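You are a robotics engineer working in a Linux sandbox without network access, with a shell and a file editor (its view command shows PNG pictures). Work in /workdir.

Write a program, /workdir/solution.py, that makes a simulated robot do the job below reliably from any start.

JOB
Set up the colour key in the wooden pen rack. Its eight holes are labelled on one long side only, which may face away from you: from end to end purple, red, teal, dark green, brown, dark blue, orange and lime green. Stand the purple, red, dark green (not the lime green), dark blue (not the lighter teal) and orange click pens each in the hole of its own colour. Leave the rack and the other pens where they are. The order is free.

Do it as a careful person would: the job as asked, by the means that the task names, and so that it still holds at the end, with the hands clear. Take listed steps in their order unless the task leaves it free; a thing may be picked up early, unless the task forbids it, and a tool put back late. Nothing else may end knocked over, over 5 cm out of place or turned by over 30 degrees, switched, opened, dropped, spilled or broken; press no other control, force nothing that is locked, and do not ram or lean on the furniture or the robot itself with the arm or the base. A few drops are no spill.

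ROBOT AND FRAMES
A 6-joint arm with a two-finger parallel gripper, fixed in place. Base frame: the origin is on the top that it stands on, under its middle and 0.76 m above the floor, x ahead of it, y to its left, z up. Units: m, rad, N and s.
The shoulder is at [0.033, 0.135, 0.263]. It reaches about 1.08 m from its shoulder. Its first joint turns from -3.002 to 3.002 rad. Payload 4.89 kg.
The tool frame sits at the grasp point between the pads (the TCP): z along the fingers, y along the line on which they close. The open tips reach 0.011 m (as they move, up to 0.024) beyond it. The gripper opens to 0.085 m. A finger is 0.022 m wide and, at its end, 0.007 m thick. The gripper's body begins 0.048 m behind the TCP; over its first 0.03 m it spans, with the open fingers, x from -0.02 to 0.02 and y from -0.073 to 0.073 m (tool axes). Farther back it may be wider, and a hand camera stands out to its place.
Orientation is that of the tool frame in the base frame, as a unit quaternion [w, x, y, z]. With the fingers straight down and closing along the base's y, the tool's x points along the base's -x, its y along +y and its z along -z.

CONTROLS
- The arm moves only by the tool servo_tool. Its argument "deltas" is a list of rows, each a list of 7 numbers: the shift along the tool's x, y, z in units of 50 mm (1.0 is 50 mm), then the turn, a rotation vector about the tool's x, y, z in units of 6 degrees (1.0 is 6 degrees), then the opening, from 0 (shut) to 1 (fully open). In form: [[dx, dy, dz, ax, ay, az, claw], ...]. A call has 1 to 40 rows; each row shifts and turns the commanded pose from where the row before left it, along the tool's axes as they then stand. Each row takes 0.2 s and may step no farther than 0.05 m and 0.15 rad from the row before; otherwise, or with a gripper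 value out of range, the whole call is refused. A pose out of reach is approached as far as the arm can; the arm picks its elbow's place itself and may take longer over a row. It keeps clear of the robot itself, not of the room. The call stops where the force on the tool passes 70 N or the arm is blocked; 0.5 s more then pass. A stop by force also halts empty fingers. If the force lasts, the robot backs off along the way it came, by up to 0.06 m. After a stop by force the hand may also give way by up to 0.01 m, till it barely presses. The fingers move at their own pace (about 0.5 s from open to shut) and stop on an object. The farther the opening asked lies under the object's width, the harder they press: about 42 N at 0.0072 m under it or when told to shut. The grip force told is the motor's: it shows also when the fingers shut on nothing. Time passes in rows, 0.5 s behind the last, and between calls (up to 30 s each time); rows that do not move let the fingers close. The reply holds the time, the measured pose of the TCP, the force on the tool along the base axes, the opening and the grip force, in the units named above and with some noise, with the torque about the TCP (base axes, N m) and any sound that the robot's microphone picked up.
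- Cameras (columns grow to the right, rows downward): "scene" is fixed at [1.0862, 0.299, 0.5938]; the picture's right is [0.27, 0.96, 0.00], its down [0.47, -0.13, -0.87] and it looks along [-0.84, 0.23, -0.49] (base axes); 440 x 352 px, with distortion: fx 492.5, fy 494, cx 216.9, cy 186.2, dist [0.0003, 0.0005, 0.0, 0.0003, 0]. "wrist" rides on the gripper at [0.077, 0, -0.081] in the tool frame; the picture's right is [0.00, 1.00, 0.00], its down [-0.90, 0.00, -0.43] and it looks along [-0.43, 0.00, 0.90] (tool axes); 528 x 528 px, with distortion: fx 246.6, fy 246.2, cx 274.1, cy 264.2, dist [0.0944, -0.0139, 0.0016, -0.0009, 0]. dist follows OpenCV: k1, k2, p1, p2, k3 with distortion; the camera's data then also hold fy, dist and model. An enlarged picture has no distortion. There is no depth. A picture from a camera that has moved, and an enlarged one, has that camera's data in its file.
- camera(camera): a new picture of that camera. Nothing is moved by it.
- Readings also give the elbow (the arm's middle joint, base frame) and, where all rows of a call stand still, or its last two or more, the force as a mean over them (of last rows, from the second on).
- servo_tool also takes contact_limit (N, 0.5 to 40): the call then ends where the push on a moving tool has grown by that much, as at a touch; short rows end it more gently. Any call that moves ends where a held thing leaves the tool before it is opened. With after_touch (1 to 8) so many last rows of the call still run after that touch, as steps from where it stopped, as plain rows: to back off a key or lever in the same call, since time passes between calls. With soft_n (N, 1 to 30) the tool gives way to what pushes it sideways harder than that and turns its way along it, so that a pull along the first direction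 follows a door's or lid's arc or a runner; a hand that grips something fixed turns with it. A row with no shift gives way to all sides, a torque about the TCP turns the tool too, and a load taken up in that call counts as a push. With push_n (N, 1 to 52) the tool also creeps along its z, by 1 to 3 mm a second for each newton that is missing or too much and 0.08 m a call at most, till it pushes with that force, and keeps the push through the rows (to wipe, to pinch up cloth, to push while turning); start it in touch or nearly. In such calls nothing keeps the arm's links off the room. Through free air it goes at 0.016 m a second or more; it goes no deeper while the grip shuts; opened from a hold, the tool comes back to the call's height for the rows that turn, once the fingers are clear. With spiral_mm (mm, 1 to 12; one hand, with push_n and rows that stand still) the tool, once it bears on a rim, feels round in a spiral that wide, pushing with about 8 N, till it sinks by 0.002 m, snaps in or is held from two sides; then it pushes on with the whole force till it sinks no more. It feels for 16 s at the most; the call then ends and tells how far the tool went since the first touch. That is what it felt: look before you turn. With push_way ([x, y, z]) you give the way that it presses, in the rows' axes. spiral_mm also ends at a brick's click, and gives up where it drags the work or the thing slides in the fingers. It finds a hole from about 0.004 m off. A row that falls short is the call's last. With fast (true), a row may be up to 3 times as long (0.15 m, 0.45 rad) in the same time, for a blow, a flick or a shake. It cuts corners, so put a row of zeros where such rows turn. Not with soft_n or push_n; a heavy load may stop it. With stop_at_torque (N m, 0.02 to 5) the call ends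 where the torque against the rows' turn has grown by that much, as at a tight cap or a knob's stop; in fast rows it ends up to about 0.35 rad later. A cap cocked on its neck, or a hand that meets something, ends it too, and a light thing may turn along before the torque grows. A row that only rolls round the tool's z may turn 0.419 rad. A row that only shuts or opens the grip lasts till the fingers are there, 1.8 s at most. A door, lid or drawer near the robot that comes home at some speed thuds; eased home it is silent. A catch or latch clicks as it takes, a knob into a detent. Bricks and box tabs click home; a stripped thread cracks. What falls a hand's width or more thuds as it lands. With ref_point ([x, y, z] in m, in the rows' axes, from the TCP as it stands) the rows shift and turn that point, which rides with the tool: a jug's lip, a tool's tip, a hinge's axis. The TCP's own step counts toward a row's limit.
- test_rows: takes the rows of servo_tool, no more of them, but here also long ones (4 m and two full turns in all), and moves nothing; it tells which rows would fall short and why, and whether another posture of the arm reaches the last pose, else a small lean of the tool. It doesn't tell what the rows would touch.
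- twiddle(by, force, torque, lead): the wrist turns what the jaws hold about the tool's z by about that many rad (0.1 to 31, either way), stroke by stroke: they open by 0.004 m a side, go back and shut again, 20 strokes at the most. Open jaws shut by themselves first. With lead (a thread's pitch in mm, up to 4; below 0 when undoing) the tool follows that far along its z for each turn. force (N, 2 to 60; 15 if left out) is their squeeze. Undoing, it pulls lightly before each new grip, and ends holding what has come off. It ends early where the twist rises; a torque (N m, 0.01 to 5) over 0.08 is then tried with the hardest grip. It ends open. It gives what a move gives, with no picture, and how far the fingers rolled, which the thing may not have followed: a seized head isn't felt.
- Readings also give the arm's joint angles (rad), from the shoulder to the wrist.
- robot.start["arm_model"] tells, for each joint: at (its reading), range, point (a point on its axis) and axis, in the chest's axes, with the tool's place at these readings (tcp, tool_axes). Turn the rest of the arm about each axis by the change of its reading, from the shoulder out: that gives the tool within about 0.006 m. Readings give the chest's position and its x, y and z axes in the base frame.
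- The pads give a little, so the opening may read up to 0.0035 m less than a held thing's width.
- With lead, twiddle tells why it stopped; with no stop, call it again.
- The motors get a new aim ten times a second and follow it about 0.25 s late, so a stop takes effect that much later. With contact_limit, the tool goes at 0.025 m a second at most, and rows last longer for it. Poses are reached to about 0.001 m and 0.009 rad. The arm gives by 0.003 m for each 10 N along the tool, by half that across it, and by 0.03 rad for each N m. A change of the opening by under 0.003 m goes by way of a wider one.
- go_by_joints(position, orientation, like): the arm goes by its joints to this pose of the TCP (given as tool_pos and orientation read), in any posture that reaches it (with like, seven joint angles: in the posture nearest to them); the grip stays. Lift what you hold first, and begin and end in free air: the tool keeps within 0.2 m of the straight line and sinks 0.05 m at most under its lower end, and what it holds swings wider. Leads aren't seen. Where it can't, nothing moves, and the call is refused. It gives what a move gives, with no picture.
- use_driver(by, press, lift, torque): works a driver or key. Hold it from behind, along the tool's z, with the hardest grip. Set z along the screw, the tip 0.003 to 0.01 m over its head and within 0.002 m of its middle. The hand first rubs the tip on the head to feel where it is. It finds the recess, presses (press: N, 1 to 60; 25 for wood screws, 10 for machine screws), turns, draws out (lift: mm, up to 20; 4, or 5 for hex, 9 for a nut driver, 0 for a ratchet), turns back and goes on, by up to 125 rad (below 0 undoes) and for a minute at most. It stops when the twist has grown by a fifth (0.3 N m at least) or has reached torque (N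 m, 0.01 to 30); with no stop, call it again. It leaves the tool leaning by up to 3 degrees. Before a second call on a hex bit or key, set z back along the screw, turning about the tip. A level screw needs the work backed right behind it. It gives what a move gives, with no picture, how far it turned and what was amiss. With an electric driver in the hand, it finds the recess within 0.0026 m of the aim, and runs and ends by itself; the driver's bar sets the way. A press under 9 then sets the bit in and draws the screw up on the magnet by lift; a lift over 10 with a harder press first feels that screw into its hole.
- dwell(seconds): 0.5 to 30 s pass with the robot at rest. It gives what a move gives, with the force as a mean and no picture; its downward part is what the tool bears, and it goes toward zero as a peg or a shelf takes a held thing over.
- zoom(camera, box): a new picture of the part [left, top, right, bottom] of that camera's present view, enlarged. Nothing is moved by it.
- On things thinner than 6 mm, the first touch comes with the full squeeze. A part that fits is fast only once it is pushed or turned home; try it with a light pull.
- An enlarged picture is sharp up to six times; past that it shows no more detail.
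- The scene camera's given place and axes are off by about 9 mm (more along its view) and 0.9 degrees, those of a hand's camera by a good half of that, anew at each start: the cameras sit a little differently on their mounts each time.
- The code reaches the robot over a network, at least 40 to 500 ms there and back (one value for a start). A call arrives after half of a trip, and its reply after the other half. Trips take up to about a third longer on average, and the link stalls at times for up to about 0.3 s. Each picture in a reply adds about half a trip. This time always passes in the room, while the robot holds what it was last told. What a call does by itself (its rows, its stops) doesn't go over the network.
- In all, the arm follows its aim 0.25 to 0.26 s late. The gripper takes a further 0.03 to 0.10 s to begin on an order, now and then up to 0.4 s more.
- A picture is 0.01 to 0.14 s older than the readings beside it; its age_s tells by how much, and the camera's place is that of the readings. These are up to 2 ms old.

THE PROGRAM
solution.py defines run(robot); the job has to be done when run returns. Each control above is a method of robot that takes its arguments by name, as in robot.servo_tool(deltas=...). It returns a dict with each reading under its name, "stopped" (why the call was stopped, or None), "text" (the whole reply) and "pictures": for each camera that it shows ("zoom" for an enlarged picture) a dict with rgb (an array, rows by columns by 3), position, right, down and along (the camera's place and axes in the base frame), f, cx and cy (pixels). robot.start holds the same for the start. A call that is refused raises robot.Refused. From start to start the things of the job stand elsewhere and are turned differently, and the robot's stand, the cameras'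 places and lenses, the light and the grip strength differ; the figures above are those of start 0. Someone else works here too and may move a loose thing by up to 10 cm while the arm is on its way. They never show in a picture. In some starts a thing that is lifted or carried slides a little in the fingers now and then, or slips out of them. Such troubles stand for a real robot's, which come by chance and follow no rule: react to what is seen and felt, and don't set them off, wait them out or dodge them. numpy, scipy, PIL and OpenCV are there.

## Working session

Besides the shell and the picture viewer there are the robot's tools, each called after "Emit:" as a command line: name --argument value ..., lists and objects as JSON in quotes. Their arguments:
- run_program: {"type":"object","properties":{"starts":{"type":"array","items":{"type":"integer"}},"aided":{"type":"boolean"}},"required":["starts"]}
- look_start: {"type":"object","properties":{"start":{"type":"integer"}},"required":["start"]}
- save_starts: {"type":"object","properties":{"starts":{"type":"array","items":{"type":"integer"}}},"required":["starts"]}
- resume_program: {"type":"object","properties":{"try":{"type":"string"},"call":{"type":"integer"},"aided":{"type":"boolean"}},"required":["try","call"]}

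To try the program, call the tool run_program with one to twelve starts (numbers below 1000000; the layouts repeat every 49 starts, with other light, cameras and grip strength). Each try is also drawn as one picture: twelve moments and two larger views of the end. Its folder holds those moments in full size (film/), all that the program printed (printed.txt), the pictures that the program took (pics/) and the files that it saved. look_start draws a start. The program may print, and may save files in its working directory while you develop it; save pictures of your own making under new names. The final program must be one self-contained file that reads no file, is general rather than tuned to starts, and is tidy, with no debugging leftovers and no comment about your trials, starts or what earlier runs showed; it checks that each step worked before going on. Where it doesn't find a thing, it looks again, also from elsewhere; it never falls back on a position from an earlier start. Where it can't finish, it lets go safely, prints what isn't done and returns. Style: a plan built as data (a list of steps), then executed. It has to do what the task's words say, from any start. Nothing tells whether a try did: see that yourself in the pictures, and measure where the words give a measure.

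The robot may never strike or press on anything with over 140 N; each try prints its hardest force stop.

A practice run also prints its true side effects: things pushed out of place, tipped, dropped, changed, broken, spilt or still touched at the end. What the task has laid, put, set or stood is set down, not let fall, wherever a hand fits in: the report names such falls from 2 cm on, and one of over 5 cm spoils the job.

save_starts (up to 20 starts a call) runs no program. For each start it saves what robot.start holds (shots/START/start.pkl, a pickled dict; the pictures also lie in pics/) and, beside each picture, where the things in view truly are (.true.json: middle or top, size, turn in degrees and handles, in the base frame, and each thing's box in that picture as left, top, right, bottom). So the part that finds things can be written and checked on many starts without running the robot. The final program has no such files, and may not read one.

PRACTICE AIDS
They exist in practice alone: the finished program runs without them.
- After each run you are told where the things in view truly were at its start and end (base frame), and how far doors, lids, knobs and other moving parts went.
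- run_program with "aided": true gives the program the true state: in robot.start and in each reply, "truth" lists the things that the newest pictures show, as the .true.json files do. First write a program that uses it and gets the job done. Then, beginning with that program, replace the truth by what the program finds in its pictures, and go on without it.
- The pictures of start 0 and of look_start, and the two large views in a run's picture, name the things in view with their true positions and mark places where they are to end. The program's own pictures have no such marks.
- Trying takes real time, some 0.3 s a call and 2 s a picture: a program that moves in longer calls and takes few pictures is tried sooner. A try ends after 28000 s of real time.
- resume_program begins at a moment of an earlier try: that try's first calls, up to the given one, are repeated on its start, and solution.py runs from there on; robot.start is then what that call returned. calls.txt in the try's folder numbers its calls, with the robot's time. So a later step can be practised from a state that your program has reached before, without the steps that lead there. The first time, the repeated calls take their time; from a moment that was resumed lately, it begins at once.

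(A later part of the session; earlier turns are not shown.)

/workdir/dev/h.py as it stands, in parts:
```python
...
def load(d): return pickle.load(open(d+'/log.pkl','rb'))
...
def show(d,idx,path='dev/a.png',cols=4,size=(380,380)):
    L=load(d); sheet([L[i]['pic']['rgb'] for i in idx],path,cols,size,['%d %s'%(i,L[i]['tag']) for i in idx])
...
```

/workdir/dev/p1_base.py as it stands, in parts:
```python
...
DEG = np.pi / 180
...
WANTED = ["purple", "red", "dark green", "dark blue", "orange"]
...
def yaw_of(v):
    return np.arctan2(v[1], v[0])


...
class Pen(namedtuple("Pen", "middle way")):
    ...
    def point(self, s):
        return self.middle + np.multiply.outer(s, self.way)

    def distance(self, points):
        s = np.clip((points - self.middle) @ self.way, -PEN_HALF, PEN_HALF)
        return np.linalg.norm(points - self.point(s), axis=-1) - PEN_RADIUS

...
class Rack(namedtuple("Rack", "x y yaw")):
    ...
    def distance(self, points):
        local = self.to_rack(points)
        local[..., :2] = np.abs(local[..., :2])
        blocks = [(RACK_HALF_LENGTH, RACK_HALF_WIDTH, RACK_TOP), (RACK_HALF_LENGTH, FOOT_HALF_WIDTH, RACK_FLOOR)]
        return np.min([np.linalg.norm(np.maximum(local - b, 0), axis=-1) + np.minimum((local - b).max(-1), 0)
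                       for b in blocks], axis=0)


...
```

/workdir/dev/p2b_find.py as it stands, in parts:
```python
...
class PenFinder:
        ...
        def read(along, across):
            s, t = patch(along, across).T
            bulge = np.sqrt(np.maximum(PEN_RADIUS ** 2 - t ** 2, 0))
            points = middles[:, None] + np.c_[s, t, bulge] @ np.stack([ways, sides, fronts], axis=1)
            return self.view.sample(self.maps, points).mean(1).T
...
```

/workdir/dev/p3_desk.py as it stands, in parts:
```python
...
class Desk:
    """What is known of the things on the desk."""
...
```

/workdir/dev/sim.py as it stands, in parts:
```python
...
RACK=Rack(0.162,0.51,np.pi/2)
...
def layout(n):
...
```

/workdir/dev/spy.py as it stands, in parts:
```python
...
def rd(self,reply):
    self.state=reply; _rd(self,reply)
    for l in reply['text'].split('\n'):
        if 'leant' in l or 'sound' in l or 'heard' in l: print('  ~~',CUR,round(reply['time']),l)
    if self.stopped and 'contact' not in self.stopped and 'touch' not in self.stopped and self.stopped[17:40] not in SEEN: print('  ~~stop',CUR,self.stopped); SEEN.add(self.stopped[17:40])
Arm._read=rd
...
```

Emit:
run_program --starts '[0,4,5,8,10,14,20,29]'

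```text
start 0: the program ran to its end; ended at 387 s after 192 calls; force stops 0; side effects: none; picture: runs/011_start0/film.png
truly, at the start (base frame, m): orange click pen middle [0.358, 0.804, 0.005], turned -48.0 degrees; orange rack hole top [0.161, 0.575, 0.01], turned 90.0 degrees; blue click pen middle [0.192, 0.687, 0.005], turned 175.0 degrees; blue rack hole top [0.161, 0.549, 0.01], turned 90.0 degrees; green click pen middle [0.217, 0.727, 0.005], turned 180.0 degrees; green rack hole top [0.161, 0.497, 0.01], turned 90.0 degrees; red click pen middle [0.289, 0.579, 0.005], turned -26.0 degrees; red rack hole top [0.161, 0.445, 0.01], turned 90.0 degrees; purple click pen middle [0.408, 0.413, 0.005], turned -170.0 degrees; purple rack hole top [0.161, 0.419, 0.01], turned 90.0 degrees; purple pen clip middle [0.452, 0.42, 0.012], turned to -0.0 degrees (shut 0.0, open 9.0); purple pen button middle [0.471, 0.424, 0.005], slid to -0.0 (shut 0.0, open 0.008); coaster middle [0.319, 0.29, 0.003], turned 90.0 degrees
truly, at the end (base frame, m): orange click pen middle [0.164, 0.578, 0.077], turned -158.0 degrees; orange rack hole top [0.161, 0.575, 0.01], turned 90.0 degrees; blue click pen middle [0.158, 0.548, 0.08], turned 10.0 degrees; blue rack hole top [0.161, 0.549, 0.01], turned 90.0 degrees; green click pen middle [0.164, 0.5, 0.08], turned -133.0 degrees; green rack hole top [0.161, 0.497, 0.01], turned 90.0 degrees; red click pen middle [0.158, 0.446, 0.077], turned 13.0 degrees; red rack hole top [0.161, 0.445, 0.01], turned 90.0 degrees; purple click pen middle [0.159, 0.416, 0.077], turned 68.0 degrees; purple rack hole top [0.161, 0.419, 0.01], turned 90.0 degrees; green pen button middle [0.165, 0.502, 0.14], slid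 to 0.0035 (shut 0.0, open 0.008); green pen clip middle [0.172, 0.501, 0.124], turned to -0.0 degrees (shut 0.0, open 9.0); orange pen button middle [0.17, 0.58, 0.141], slid to -0.0 (shut 0.0, open 0.008); blue pen button middle [0.154, 0.547, 0.14], slid to 0.0035 (shut 0.0, open 0.008); orange pen clip middle [0.175, 0.58, 0.121], turned to -0.0 degrees (shut 0.0, open 9.0); red pen button middle [0.154, 0.446, 0.141], slid to -0.0 (shut 0.0, open 0.008)
truly, parts that move: purple pen clip turns from 0 (shut) to 9 (open) degrees: -0 at the start, -0 to -0 on the way, -0 at the end; purple pen button slides from 0 (shut) to 8 (open) mm: -0 at the start, -0 to -0 on the way, -0 at the end; green pen clip turns from 0 (shut) to 9 (open) degrees: -0 at the start, -0 to -0 on the way, -0 at the end; red pen clip turns from 0 (shut) to 9 (open) degrees: -0 at the start, -0 to -0 on the way, -0 at the end; red pen button slides from 0 (shut) to 8 (open) mm: -0 at the start, -0 to -0 on the way, -0 at the end; blue pen clip turns from 0 (shut) to 9 (open) degrees: -0 at the start, -0 to -0 on the way, -0 at the end; blue pen button slides from 0 (shut) to 8 (open) mm: 3.5 at the start, 3.5 to 3.5 on the way, 3.5 at the end; green pen button slides from 0 (shut) to 8 (open) mm: 3.5 at the start, 3.5 to 3.5 on the way, 3.5 at the end
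  ~grasp orange (-0.018, 22, 5, 5)
  ~~stop ['pick_up', 'orange'] stopped in row 6: the force on the tool changed by as much as was asked; the commanded pose now lies on the row's line, as far along as the tool got
  ~~stop ['insert', 'orange'] stopped in row 14: the force on the tool changed by as much as was asked; the commanded pose now lies on the row's line, as far along as the tool got
  ~grasp dark blue (-0.013, 0, 0, 0)
All five pens stand in their holes.

start 4: the program ran to its end; ended at 364 s after 162 calls; force stops 0; side effects: none; picture: runs/011_start4/film.png
truly, at the start (base frame, m): orange click pen middle [0.3, 0.619, 0.005], turned 146.0 degrees; orange rack hole top [0.162, 0.575, 0.01], turned 90.0 degrees; blue click pen middle [0.281, 0.415, 0.005], turned -6.0 degrees; blue rack hole top [0.162, 0.549, 0.01], turned 90.0 degrees; green click pen middle [0.268, 0.746, 0.005], turned -89.0 degrees; green rack hole top [0.162, 0.497, 0.01], turned 90.0 degrees; red click pen middle [0.43, 0.443, 0.005], turned 154.0 degrees; red rack hole top [0.163, 0.445, 0.01], turned 90.0 degrees; purple click pen middle [0.153, 0.364, 0.005], turned -178.0 degrees; purple rack hole top [0.163, 0.419, 0.01], turned 90.0 degrees; blue pen clip middle [0.237, 0.419, 0.012], turned to -0.0 degrees (shut 0.0, open 9.0); purple pen clip middle [0.198, 0.365, 0.012], turned to -0.0 degrees (shut 0.0, open 9.0); purple pen button middle [0.217, 0.366, 0.005], slid to -0.0 (shut 0.0, open 0.008); blue pen button middle [0.221, 0.421, 0.005], slid to 0.0035 (shut 0.0, open 0.008); coaster middle [0.32, 0.29, 0.003], turned 90.0 degrees; pen rack middle [0.162, 0.51, 0.029], turned 90.0 degrees
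truly, at the end (base frame, m): orange click pen middle [0.166, 0.572, 0.077], turned 145.0 degrees; orange rack hole top [0.162, 0.575, 0.01], turned 90.0 degrees; blue click pen middle [0.164, 0.549, 0.08], turned -174.0 degrees; blue rack hole top [0.162, 0.549, 0.01], turned 90.0 degrees; green click pen middle [0.165, 0.501, 0.08], turned -124.0 degrees; green rack hole top [0.162, 0.497, 0.01], turned 90.0 degrees; red click pen middle [0.164, 0.446, 0.077], turned 179.0 degrees; red rack hole top [0.162, 0.445, 0.01], turned 90.0 degrees; purple click pen middle [0.163, 0.417, 0.077], turned 103.0 degrees; purple rack hole top [0.163, 0.419, 0.01], turned 90.0 degrees; green pen button middle [0.168, 0.505, 0.14], slid to 0.0035 (shut 0.0, open 0.008); green pen clip middle [0.175, 0.504, 0.124], turned to -0.0 degrees (shut 0.0, open 9.0); blue pen button middle [0.165, 0.549, 0.14], slid to 0.0035 (shut 0.0, open 0.008); blue pen clip middle [0.171, 0.545, 0.124], turned to -0.0 degrees (shut 0.0, open 9.0); orange pen button middle [0.17, 0.57, 0.141], slid to -0.0 (shut 0.0, open 0.008); orange pen clip middle [0.176, 0.57, 0.121], turned to -0.0 degrees (shut 0.0, open 9.0)
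truly, parts that move: blue pen clip turns from 0 (shut) to 9 (open) degrees: -0 at the start, -0 to -0 on the way, -0 at the end; purple pen clip turns from 0 (shut) to 9 (open) degrees: -0 at the start, -0 to -0 on the way, -0 at the end; purple pen button slides from 0 (shut) to 8 (open) mm: -0 at the start, -0 to -0 on the way, -0 at the end; blue pen button slides from 0 (shut) to 8 (open) mm: 3.5 at the start, 3.5 to 3.5 on the way, 3.5 at the end; orange pen clip turns from 0 (shut) to 9 (open) degrees: -0 at the start, -0 to -0 on the way, -0 at the end; orange pen button slides from 0 (shut) to 8 (open) mm: -0 at the start, -0 to -0 on the way, -0 at the end; red pen clip turns from 0 (shut) to 9 (open) degrees: -0 at the start, -0 to -0 on the way, -0 at the end; green pen clip turns from 0 (shut) to 9 (open) degrees: -0 at the start, -0 to -0 on the way, -0 at the end
  ~~stop ['pick_up', 'orange'] stopped in row 6: the force on the tool changed by as much as was asked; the commanded pose now lies on the row's line, as far along as the tool got
  ~~stop ['insert', 'orange'] stopped in row 13: the force on the tool changed by as much as was asked; the commanded pose now lies on the row's line, as far along as the tool got
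  ~grasp dark green (-0.018, 22, 0, 0)
  ~grasp purple (-0.024, 40, 0, 0)
All five pens stand in their holes.

start 5: the program ran to its end; ended at 381 s after 179 calls; force stops 0; side effects: none; picture: runs/011_start5/film.png
truly, at the start (base frame, m): orange click pen middle [0.433, 0.724, 0.005], turned 98.0 degrees; orange rack hole top [0.162, 0.575, 0.01], turned 90.0 degrees; blue click pen middle [0.228, 0.571, 0.005], turned -87.0 degrees; blue rack hole top [0.162, 0.549, 0.01], turned 90.0 degrees; green click pen middle [0.26, 0.782, 0.005], turned -90.0 degrees; green rack hole top [0.162, 0.497, 0.01], turned 90.0 degrees; red click pen middle [0.334, 0.566, 0.005], turned 8.0 degrees; red rack hole top [0.163, 0.445, 0.01], turned 90.0 degrees; purple click pen middle [0.344, 0.403, 0.005], turned 145.0 degrees; purple rack hole top [0.163, 0.419, 0.01], turned 90.0 degrees; pen rack middle [0.162, 0.51, 0.029], turned 90.0 degrees; blue pen clip middle [0.226, 0.615, 0.012], turned to -0.0 degrees (shut 0.0, open 9.0); red pen clip middle [0.29, 0.559, 0.012], turned to -0.0 degrees (shut 0.0, open 9.0); red pen button middle [0.271, 0.556, 0.005], slid to -0.0 (shut 0.0, open 0.008); ruler middle [0.088, 0.55, 0.002], turned 89.0 degrees; lime green pen button middle [0.16, 0.701, 0.005], slid to -0.0 (shut 0.0, open 0.008)
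truly, at the end (base frame, m): orange click pen middle [0.165, 0.574, 0.077], turned -178.0 degrees; orange rack hole top [0.162, 0.575, 0.01], turned 90.0 degrees; blue click pen middle [0.163, 0.545, 0.08], turned 95.0 degrees; blue rack hole top [0.162, 0.549, 0.01], turned 90.0 degrees; green click pen middle [0.16, 0.5, 0.08], turned -65.0 degrees; green rack hole top [0.162, 0.497, 0.01], turned 90.0 degrees; red click pen middle [0.16, 0.448, 0.077], turned -60.0 degrees; red rack hole top [0.162, 0.445, 0.01], turned 90.0 degrees; purple click pen middle [0.165, 0.416, 0.077], turned 139.0 degrees; purple rack hole top [0.162, 0.419, 0.01], turned 90.0 degrees; blue pen button middle [0.163, 0.54, 0.14], slid to 0.0035 (shut 0.0, open 0.008); green pen button middle [0.158, 0.505, 0.14], slid to 0.0035 (shut 0.0, open 0.008); blue pen clip middle [0.17, 0.541, 0.124], turned to -0.0 degrees (shut 0.0, open 9.0); orange pen button middle [0.168, 0.574, 0.141], slid to -0.0 (shut 0.0, open 0.008); green pen clip middle [0.155, 0.51, 0.124], turned to -0.0 degrees (shut 0.0, open 9.0); orange pen clip middle [0.174, 0.576, 0.121], turned to -0.0 degrees (shut 0.0, open 9.0)
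truly, parts that move: blue pen clip turns from 0 (shut) to 9 (open) degrees: -0 at the start, -0 to -0 on the way, -0 at the end; red pen clip turns from 0 (shut) to 9 (open) degrees: -0 at the start, -0 to -0 on the way, -0 at the end; red pen button slides from 0 (shut) to 8 (open) mm: -0 at the start, -0 to -0 on the way, -0 at the end; lime green pen button slides from 0 (shut) to 8 (open) mm: -0 at the start, -0 to -0 on the way, -0 at the end; orange pen clip turns from 0 (shut) to 9 (open) degrees: -0 at the start, -0 to -0 on the way, -0 at the end; orange pen button slides from 0 (shut) to 8 (open) mm: -0 at the start, -0 to -0 on the way, -0 at the end; blue pen button slides from 0 (shut) to 8 (open) mm: 3.5 at the start, 3.5 to 3.5 on the way, 3.5 at the end; green pen clip turns from 0 (shut) to 9 (open) degrees: -0 at the start, -0 to -0 on the way, -0 at the end
  ~grasp dark blue (-0.024, 30, -5, -5)
  ~~stop ['pick_up', 'dark blue'] stopped in row 6: the force on the tool changed by as much as was asked; the commanded pose now lies on the row's line, as far along as the tool got
  ~slid 11 ['carry', 'dark blue'] [-2.4  0.   3.5] -2.7 err [0. 0. 0.]
  ~slid 12 ['insert', 'dark blue'] [ 2.4  0.  -3.3] 2.6 err [0. 0. 0.]
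  ~~stop ['insert', 'dark blue'] stopped in row 14: the force on the tool changed by as much as was asked; the commanded pose now lies on the row's line, as far along as the tool got
  ~grasp dark green (0.0, 0, 0, 0)
  ~grasp red (-0.018, 22, 0, 0)
All five pens stand in their holes.

start 8: the program ran to its end; ended at 350 s after 151 calls; force stops 0; side effects: none; picture: runs/011_start8/film.png
truly, at the start (base frame, m): orange click pen middle [0.256, 0.669, 0.005], turned 155.0 degrees; orange rack hole top [0.162, 0.575, 0.01], turned 90.0 degrees; blue click pen middle [0.421, 0.74, 0.005], turned 36.0 degrees; blue rack hole top [0.162, 0.549, 0.01], turned 90.0 degrees; green click pen middle [0.214, 0.742, 0.005], turned 179.0 degrees; green rack hole top [0.162, 0.497, 0.01], turned 90.0 degrees; red click pen middle [0.372, 0.577, 0.005], turned -12.0 degrees; red rack hole top [0.163, 0.445, 0.01], turned 90.0 degrees; purple click pen middle [0.435, 0.398, 0.005], turned -77.0 degrees; purple rack hole top [0.163, 0.419, 0.01], turned 90.0 degrees; red pen clip middle [0.328, 0.586, 0.012], turned to -0.0 degrees (shut 0.0, open 9.0); red pen button middle [0.31, 0.59, 0.005], slid to -0.0 (shut 0.0, open 0.008); orange pen clip middle [0.296, 0.65, 0.012], turned to -0.0 degrees (shut 0.0, open 9.0); orange pen button middle [0.314, 0.642, 0.005], slid to -0.0 (shut 0.0, open 0.008); pen rack middle [0.162, 0.51, 0.029], turned 90.0 degrees; green pen clip middle [0.259, 0.741, 0.012], turned to -0.0 degrees (shut 0.0, open 9.0)
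truly, at the end (base frame, m): orange click pen middle [0.16, 0.576, 0.077], turned -1.0 degrees; orange rack hole top [0.162, 0.575, 0.01], turned 90.0 degrees; blue click pen middle [0.165, 0.552, 0.08], turned -133.0 degrees; blue rack hole top [0.162, 0.549, 0.01], turned 90.0 degrees; green click pen middle [0.165, 0.499, 0.08], turned -156.0 degrees; green rack hole top [0.162, 0.497, 0.01], turned 90.0 degrees; red click pen middle [0.16, 0.442, 0.077], turned 48.0 degrees; red rack hole top [0.162, 0.445, 0.01], turned 90.0 degrees; purple click pen middle [0.165, 0.422, 0.077], turned -127.0 degrees; purple rack hole top [0.163, 0.419, 0.01], turned 90.0 degrees; green pen button middle [0.169, 0.501, 0.14], slid to 0.0035 (shut 0.0, open 0.008); green pen clip middle [0.175, 0.501, 0.124], turned to -0.0 degrees (shut 0.0, open 9.0); blue pen button middle [0.168, 0.555, 0.14], slid to 0.0035 (shut 0.0, open 0.008); blue pen clip middle [0.173, 0.55, 0.124], turned to -0.0 degrees (shut 0.0, open 9.0); orange pen button middle [0.158, 0.576, 0.141], slid to -0.0 (shut 0.0, open 0.008); purple pen button middle [0.167, 0.424, 0.141], slid to -0.0 (shut 0.0, open 0.008)
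truly, parts that move: red pen clip turns from 0 (shut) to 9 (open) degrees: -0 at the start, -0 to -0 on the way, -0 at the end; red pen button slides from 0 (shut) to 8 (open) mm: -0 at the start, -0 to -0 on the way, -0 at the end; orange pen clip turns from 0 (shut) to 9 (open) degrees: -0 at the start, -0 to -0 on the way, -0 at the end; orange pen button slides from 0 (shut) to 8 (open) mm: -0 at the start, -0 to -0 on the way, -0 at the end; green pen clip turns from 0 (shut) to 9 (open) degrees: -0 at the start, -0 to -0 on the way, -0 at the end; purple pen clip turns from 0 (shut) to 9 (open) degrees: -0 at the start, -0 to -0 on the way, -0 at the end; purple pen button slides from 0 (shut) to 8 (open) mm: -0 at the start, -0 to -0 on the way, -0 at the end; blue pen clip turns from 0 (shut) to 9 (open) degrees: -0 at the start, -0 to -0 on the way, -0 at the end
  ~~stop ['pick_up', 'orange'] stopped in row 6: the force on the tool changed by as much as was asked; the commanded pose now lies on the row's line, as far along as the tool got
  ~~stop ['insert', 'orange'] stopped in row 14: the force on the tool changed by as much as was asked; the commanded pose now lies on the row's line, as far along as the tool got
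  ~grasp red (-0.018, 22, 0, 0)
All five pens stand in their holes.

start 10: the program ran to its end; ended at 337 s after 175 calls; force stops 0; side effects: none; picture: runs/011_start10/film.png
truly, at the start (base frame, m): orange click pen middle [0.257, 0.709, 0.005], turned 69.0 degrees; orange rack hole top [0.162, 0.575, 0.01], turned 90.0 degrees; blue click pen middle [0.407, 0.424, 0.005], turned 177.0 degrees; blue rack hole top [0.162, 0.549, 0.01], turned 90.0 degrees; green click pen middle [0.372, 0.79, 0.005], turned -143.0 degrees; green rack hole top [0.162, 0.497, 0.01], turned 90.0 degrees; red click pen middle [0.393, 0.623, 0.005], turned -65.0 degrees; red rack hole top [0.163, 0.445, 0.01], turned 90.0 degrees; purple click pen middle [0.313, 0.371, 0.005], turned -22.0 degrees; purple rack hole top [0.163, 0.419, 0.01], turned 90.0 degrees; coaster middle [0.32, 0.29, 0.003], turned 90.0 degrees; notepad middle [0.305, 0.145, 0.003], turned 87.0 degrees; purple pen clip middle [0.272, 0.388, 0.012], turned to -0.0 degrees (shut 0.0, open 9.0); blue pen clip middle [0.452, 0.422, 0.012], turned to -0.0 degrees (shut 0.0, open 9.0); purple pen button middle [0.254, 0.395, 0.005], slid to -0.0 (shut 0.0, open 0.008); yellow pencil middle [0.311, 0.035, 0.003], turned -177.0 degrees
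truly, at the end (base frame, m): orange click pen middle [0.164, 0.573, 0.077], turned -130.0 degrees; orange rack hole top [0.162, 0.575, 0.01], turned 90.0 degrees; blue click pen middle [0.165, 0.549, 0.08], turned -159.0 degrees; blue rack hole top [0.162, 0.549, 0.01], turned 90.0 degrees; green click pen middle [0.16, 0.494, 0.08], turned 56.0 degrees; green rack hole top [0.162, 0.497, 0.01], turned 90.0 degrees; red click pen middle [0.159, 0.448, 0.077], turned -28.0 degrees; red rack hole top [0.163, 0.445, 0.01], turned 90.0 degrees; purple click pen middle [0.164, 0.422, 0.077], turned -90.0 degrees; purple rack hole top [0.163, 0.419, 0.01], turned 90.0 degrees; blue pen clip middle [0.173, 0.547, 0.124], turned to -0.0 degrees (shut 0.0, open 9.0); blue pen button middle [0.166, 0.55, 0.14], slid to 0.0035 (shut 0.0, open 0.008); green pen clip middle [0.164, 0.487, 0.124], turned to -0.0 degrees (shut 0.0, open 9.0); green pen button middle [0.157, 0.49, 0.14], slid to 0.0035 (shut 0.0, open 0.008); orange pen clip middle [0.171, 0.574, 0.122], turned to -0.0 degrees (shut 0.0, open 9.0); orange pen button middle [0.164, 0.573, 0.141], slid to -0.0 (shut 0.0, open 0.008)
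truly, parts that move: purple pen clip turns from 0 (shut) to 9 (open) degrees: -0 at the start, -0 to -0 on the way, -0 at the end; blue pen clip turns from 0 (shut) to 9 (open) degrees: -0 at the start, -0 to -0 on the way, -0 at the end; purple pen button slides from 0 (shut) to 8 (open) mm: -0 at the start, -0 to -0 on the way, -0 at the end; red pen clip turns from 0 (shut) to 9 (open) degrees: -0 at the start, -0 to -0 on the way, -0 at the end; orange pen clip turns from 0 (shut) to 9 (open) degrees: -0 at the start, -0 to -0 on the way, -0 at the end; blue pen button slides from 0 (shut) to 8 (open) mm: 3.5 at the start, 3.5 to 3.5 on the way, 3.5 at the end; red pen button slides from 0 (shut) to 8 (open) mm: -0 at the start, -0 to -0 on the way, -0 at the end; orange pen button slides from 0 (shut) to 8 (open) mm: -0 at the start, -0 to -0 on the way, -0 at the end
  ~grasp orange (-0.018, 30, 0, 10)
  ~~stop ['pick_up', 'orange'] stopped in row 6: the force on the tool changed by as much as was asked; the commanded pose now lies on the row's line, as far along as the tool got
  ~~stop ['insert', 'orange'] stopped in row 14: the force on the tool changed by as much as was asked; the commanded pose now lies on the row's line, as far along as the tool got
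  ~grasp dark green (0.0, 0, 0, 0)
  ~rack 36 ['carry', 'purple'] [  1.5  -2.4 -11.7]
All five pens stand in their holes.

start 14: the program ran to its end; ended at 407 s after 182 calls; force stops 0; side effects: pen lime was pushed out of place; picture: runs/011_start14/film.png
truly, at the start (base frame, m): orange click pen middle [0.174, 0.698, 0.005], turned 174.0 degrees; orange rack hole top [0.162, 0.575, 0.01], turned 90.0 degrees; blue click pen middle [0.272, 0.543, 0.005], turned 38.0 degrees; blue rack hole top [0.162, 0.549, 0.01], turned 90.0 degrees; green click pen middle [0.309, 0.78, 0.005], turned -95.0 degrees; green rack hole top [0.162, 0.497, 0.01], turned 90.0 degrees; red click pen middle [0.275, 0.422, 0.005], turned 43.0 degrees; red rack hole top [0.163, 0.445, 0.01], turned 90.0 degrees; purple click pen middle [0.428, 0.518, 0.005], turned -6.0 degrees; purple rack hole top [0.163, 0.419, 0.01], turned 90.0 degrees; pen tin lid middle [0.001, 0.54, 0.026], turned to -0.0 degrees (shut 0.0, open 115.0); pen tin middle [0.0, 0.54, 0.012], turned 90.0 degrees; ruler middle [0.088, 0.55, 0.002], turned 89.0 degrees; pen rack middle [0.162, 0.51, 0.029], turned 90.0 degrees; lime green pen button middle [0.159, 0.699, 0.015], slid to -0.0 (shut 0.0, open 0.008); reading plan sheet middle [-0.06, 0.75, 0.0], its own corners [[0.038, 0.667, 0.0], [0.051, 0.815, 0.001], [-0.158, 0.833, 0.0], [-0.171, 0.685, 0.0]], 100% lying open
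truly, at the end (base frame, m): orange click pen middle [0.165, 0.578, 0.077], turned -143.0 degrees; orange rack hole top [0.162, 0.575, 0.01], turned 90.0 degrees; blue click pen middle [0.165, 0.55, 0.08], turned 174.0 degrees; blue rack hole top [0.162, 0.549, 0.01], turned 90.0 degrees; green click pen middle [0.165, 0.5, 0.08], turned -140.0 degrees; green rack hole top [0.162, 0.497, 0.01], turned 90.0 degrees; red click pen middle [0.167, 0.446, 0.077], turned -177.0 degrees; red rack hole top [0.162, 0.445, 0.01], turned 90.0 degrees; purple click pen middle [0.16, 0.421, 0.077], turned -47.0 degrees; purple rack hole top [0.163, 0.419, 0.01], turned 90.0 degrees; green pen button middle [0.167, 0.502, 0.14], slid to 0.0035 (shut 0.0, open 0.008); green pen clip middle [0.174, 0.501, 0.124], turned to -0.0 degrees (shut 0.0, open 9.0); blue pen button middle [0.167, 0.549, 0.14], slid to 0.0035 (shut 0.0, open 0.008); red pen button middle [0.174, 0.447, 0.14], slid to -0.0 (shut 0.0, open 0.008); blue pen clip middle [0.174, 0.549, 0.124], turned to -0.0 degrees (shut 0.0, open 9.0); red pen clip middle [0.179, 0.446, 0.12], turned to -0.0 degrees (shut 0.0, open 9.0)
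truly, parts that move: pen tin lid turns from 0 (shut) to 115 (open) degrees: -0 at the start, -0 to -0 on the way, -0 at the end; lime green pen button slides from 0 (shut) to 8 (open) mm: -0 at the start, -0 to -0 on the way, -0 at the end; purple pen clip turns from 0 (shut) to 9 (open) degrees: -0 at the start, -0 to -0 on the way, -0 at the end; blue pen clip turns from 0 (shut) to 9 (open) degrees: -0 at the start, -0 to -0 on the way, -0 at the end; orange pen clip turns from 0 (shut) to 9 (open) degrees: -0 at the start, -0 to -0 on the way, -0 at the end; lime green pen clip turns from 0 (shut) to 9 (open) degrees: -0 at the start, -0 to -0 on the way, -0 at the end; purple pen button slides from 0 (shut) to 8 (open) mm: -0 at the start, -0 to -0 on the way, -0 at the end; blue pen button slides from 0 (shut) to 8 (open) mm: 3.5 at the start, 3.5 to 3.5 on the way, 3.5 at the end
  ~grasp dark green (0.0, 0, 0, 0)
  ~~stop ['make_handy', 'dark green'] stopped in row 6: the force on the tool changed by as much as was asked; the commanded pose now lies on the row's line, as far along as the tool got
  ~~stop ['make_handy', 'dark green'] stopped in row 12: the force on the tool changed by as much as was asked; the commanded pose now lies on the row's line, as far along as the tool got
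  ~grasp dark blue (-0.018, 22, 0, 0)
  ~grasp red (-0.018, 30, 0, -10)
  ~slid 24 ['carry', 'red'] [ 1.8  0.  -2.4] 2.0 err [0. 0. 0.]
  ~grasp orange (-0.013, 0, 0, 0)
All five pens stand in their holes.

start 20: the program ran to its end; ended at 347 s after 173 calls; force stops 0; side effects: none; picture: runs/011_start20/film.png
truly, at the start (base frame, m): orange click pen middle [0.362, 0.772, 0.005], turned -142.0 degrees; orange rack hole top [0.162, 0.575, 0.01], turned 90.0 degrees; blue click pen middle [0.299, 0.607, 0.005], turned -117.0 degrees; blue rack hole top [0.162, 0.549, 0.01], turned 90.0 degrees; green click pen middle [0.208, 0.713, 0.005], turned 86.0 degrees; green rack hole top [0.162, 0.497, 0.01], turned 90.0 degrees; red click pen middle [0.298, 0.503, 0.005], turned 1.0 degrees; red rack hole top [0.163, 0.445, 0.01], turned 90.0 degrees; purple click pen middle [0.409, 0.603, 0.005], turned -41.0 degrees; purple rack hole top [0.163, 0.419, 0.01], turned 90.0 degrees; coaster middle [0.32, 0.29, 0.003], turned 90.0 degrees; red pen clip middle [0.254, 0.503, 0.012], turned to -0.0 degrees (shut 0.0, open 9.0); red pen button middle [0.234, 0.502, 0.005], slid to -0.0 (shut 0.0, open 0.008); notepad middle [0.305, 0.145, 0.003], turned 87.0 degrees; purple pen clip middle [0.375, 0.632, 0.012], turned to -0.0 degrees (shut 0.0, open 9.0); pen rack middle [0.162, 0.51, 0.029], turned 90.0 degrees
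truly, at the end (base frame, m): orange click pen middle [0.164, 0.572, 0.077], turned 96.0 degrees; orange rack hole top [0.162, 0.575, 0.01], turned 90.0 degrees; blue click pen middle [0.166, 0.55, 0.08], turned 179.0 degrees; blue rack hole top [0.162, 0.549, 0.01], turned 90.0 degrees; green click pen middle [0.163, 0.494, 0.08], turned 88.0 degrees; green rack hole top [0.163, 0.497, 0.01], turned 90.0 degrees; red click pen middle [0.16, 0.445, 0.077], turned 0.0 degrees; red rack hole top [0.163, 0.445, 0.01], turned 90.0 degrees; purple click pen middle [0.163, 0.422, 0.077], turned -85.0 degrees; purple rack hole top [0.163, 0.419, 0.01], turned 90.0 degrees; blue pen button middle [0.17, 0.549, 0.14], slid to 0.0035 (shut 0.0, open 0.008); green pen button middle [0.163, 0.491, 0.14], slid to 0.0035 (shut 0.0, open 0.008); blue pen clip middle [0.174, 0.545, 0.124], turned to -0.0 degrees (shut 0.0, open 9.0); green pen clip middle [0.17, 0.491, 0.124], turned to -0.0 degrees (shut 0.0, open 9.0); orange pen button middle [0.164, 0.569, 0.141], slid to -0.0 (shut 0.0, open 0.008); orange pen clip middle [0.171, 0.57, 0.122], turned to -0.0 degrees (shut 0.0, open 9.0)
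truly, parts that move: red pen clip turns from 0 (shut) to 9 (open) degrees: -0 at the start, -0 to -0 on the way, -0 at the end; red pen button slides from 0 (shut) to 8 (open) mm: -0 at the start, -0 to -0 on the way, -0 at the end; purple pen clip turns from 0 (shut) to 9 (open) degrees: -0 at the start, -0 to -0 on the way, -0 at the end; blue pen clip turns from 0 (shut) to 9 (open) degrees: -0 at the start, -0 to -0 on the way, -0 at the end; purple pen button slides from 0 (shut) to 8 (open) mm: -0 at the start, -0 to -0 on the way, -0 at the end; blue pen button slides from 0 (shut) to 8 (open) mm: 3.5 at the start, 3.5 to 3.5 on the way, 3.5 at the end; green pen clip turns from 0 (shut) to 9 (open) degrees: -0 at the start, -0 to -0 on the way, -0 at the end; green pen button slides from 0 (shut) to 8 (open) mm: 3.5 at the start, 3.5 to 3.5 on the way, 3.5 at the end
  ~grasp orange (0.0, 0, 0, 0)
  ~~stop ['make_handy', 'orange'] stopped in row 6: the force on the tool changed by as much as was asked; the commanded pose now lies on the row's line, as far along as the tool got
  ~~stop ['make_handy', 'orange'] stopped in row 12: the force on the tool changed by as much as was asked; the commanded pose now lies on the row's line, as far along as the tool got
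  ~grasp dark green (-0.018, 22, 0, 0)
  ~grasp red (-0.018, 22, 0, 0)
All five pens stand in their holes.

start 29: the program ran to its end; ended at 413 s after 183 calls; force stops 0; side effects: none; picture: runs/011_start29/film.png
truly, at the start (base frame, m): orange click pen middle [0.386, 0.565, 0.005], turned 43.0 degrees; orange rack hole top [0.162, 0.575, 0.01], turned 90.0 degrees; blue click pen middle [0.345, 0.596, 0.005], turned -166.0 degrees; blue rack hole top [0.162, 0.549, 0.01], turned 90.0 degrees; green click pen middle [0.184, 0.702, 0.005], turned -80.0 degrees; green rack hole top [0.162, 0.497, 0.01], turned 90.0 degrees; red click pen middle [0.278, 0.431, 0.005], turned 11.0 degrees; red rack hole top [0.163, 0.445, 0.01], turned 90.0 degrees; purple click pen middle [0.425, 0.447, 0.005], turned 32.0 degrees; purple rack hole top [0.163, 0.419, 0.01], turned 90.0 degrees; orange pen clip middle [0.354, 0.535, 0.012], turned to -0.0 degrees (shut 0.0, open 9.0); orange pen button middle [0.34, 0.521, 0.005], slid to -0.0 (shut 0.0, open 0.008); red pen clip middle [0.234, 0.423, 0.012], turned to -0.0 degrees (shut 0.0, open 9.0); pen rack middle [0.162, 0.51, 0.029], turned 90.0 degrees; purple pen clip middle [0.387, 0.423, 0.012], turned to -0.0 degrees (shut 0.0, open 9.0); purple pen button middle [0.37, 0.413, 0.005], slid to -0.0 (shut 0.0, open 0.008)
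truly, at the end (base frame, m): orange click pen middle [0.162, 0.578, 0.077], turned -86.0 degrees; orange rack hole top [0.162, 0.575, 0.01], turned 90.0 degrees; blue click pen middle [0.16, 0.547, 0.08], turned 56.0 degrees; blue rack hole top [0.162, 0.549, 0.01], turned 90.0 degrees; green click pen middle [0.163, 0.5, 0.08], turned -81.0 degrees; green rack hole top [0.162, 0.497, 0.01], turned 90.0 degrees; red click pen middle [0.16, 0.448, 0.077], turned -69.0 degrees; red rack hole top [0.162, 0.445, 0.01], turned 90.0 degrees; purple click pen middle [0.164, 0.416, 0.077], turned 93.0 degrees; purple rack hole top [0.163, 0.419, 0.01], turned 90.0 degrees; green pen button middle [0.163, 0.503, 0.14], slid to 0.0035 (shut 0.0, open 0.008); green pen clip middle [0.17, 0.502, 0.124], turned to -0.0 degrees (shut 0.0, open 9.0); blue pen button middle [0.159, 0.544, 0.14], slid to 0.0035 (shut 0.0, open 0.008); red pen button middle [0.159, 0.452, 0.141], slid to -0.0 (shut 0.0, open 0.008); orange pen button middle [0.162, 0.58, 0.141], slid to -0.0 (shut 0.0, open 0.008); red pen clip middle [0.167, 0.451, 0.122], turned to -0.0 degrees (shut 0.0, open 9.0)
truly, parts that move: orange pen clip turns from 0 (shut) to 9 (open) degrees: -0 at the start, -0 to -0 on the way, -0 at the end; orange pen button slides from 0 (shut) to 8 (open) mm: -0 at the start, -0 to -0 on the way, -0 at the end; red pen clip turns from 0 (shut) to 9 (open) degrees: -0 at the start, -0 to -0 on the way, -0 at the end; purple pen clip turns from 0 (shut) to 9 (open) degrees: -0 at the start, -0 to -0 on the way, -0 at the end; purple pen button slides from 0 (shut) to 8 (open) mm: -0 at the start, -0 to -0 on the way, -0 at the end; blue pen clip turns from 0 (shut) to 9 (open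) degrees: -0 at the start, -0 to -0 on the way, -0 at the end; blue pen button slides from 0 (shut) to 8 (open) mm: 3.5 at the start, 3.5 to 3.5 on the way, 3.5 at the end; green pen clip turns from 0 (shut) to 9 (open) degrees: -0 at the start, -0 to -0 on the way, -0 at the end
  ~grasp orange (-0.018, 30, 0, -10)
  ~~stop ['pick_up', 'orange'] stopped in row 6: the force on the tool changed by as much as was asked; the commanded pose now lies on the row's line, as far along as the tool got
  ~~stop ['insert', 'orange'] stopped in row 13: the force on the tool changed by as much as was asked; the commanded pose now lies on the row's line, as far along as the tool got
  ~grasp dark green (0.015, 0, 0, 0)
  ~grasp purple (-0.018, 30, 0, -5)
All five pens stand in their holes.
```

```bash
cd /workdir; sed -i "s/'contact' not in self.stopped and 'touch' not in self.stopped/'as was asked' not in self.stopped/" dev/spy.py; cat > dev/t7.py <<'EOF'
__name__='x'
exec(open('dev/sim.py').read())
L=load('runs/011_start14'); idx=[i for i,c in enumerate(L) if 'orange' in c['tag']]
show('runs/011_start14',idx[:3]+[len(L)-1],size=(400,400))
for n in range(30):
    T=layout(n); D=Desk(None,RACK,T)
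    for c in WANTED:
        d=D.distance(T[c].point(np.linspace(-.077,.067,40)),c).min()-0.005
        if d<0.004 or T[c].middle[2]>0.0055: print(n,c,round(d,4),T[c].middle*1000,round(yaw_of(T[c].way)/DEG),T['lime green'].middle*1000)
EOF
python3 dev/t7.py
```

```text
0 dark green -0.0089 [217. 727.   5.] 180 [160. 765.   5.]
0 dark blue -0.0018 [192. 687.   5.] 175 [160. 765.   5.]
4 dark blue 0.0014 [281. 415.   5.] -6 [160. 765.   5.]
8 dark green -0.0082 [214. 742.   5.] 179 [160. 765.   5.]
11 red -0.0001 [351. 413.   5.] -6 [160. 765.   5.]
11 orange 0.0 [427. 422.   5.] 92 [160. 765.   5.]
12 orange 0.0025 [206. 718.   5.] 120 [160. 765.   5.]
13 orange 0.001 [281. 539.   5.] -1 [160. 765.   5.]
14 orange -0.0088 [174. 698.   5.] 174 [160. 765.   5.]
15 orange 0.0027 [194. 695.   5.] 61 [160. 765.   5.]
27 red -0.0018 [354. 542.   5.] 27 [160. 765.   5.]
27 orange 0.0032 [340. 496.   5.] -3 [160. 765.   5.]
29 red -0.0006 [278. 431.   5.] 11 [160. 765.   5.]
29 dark green 0.0006 [184. 702.   5.] -80 [160. 765.   5.]
29 dark blue 0.0033 [345. 596.   5.] -166 [160. 765.   5.]
```

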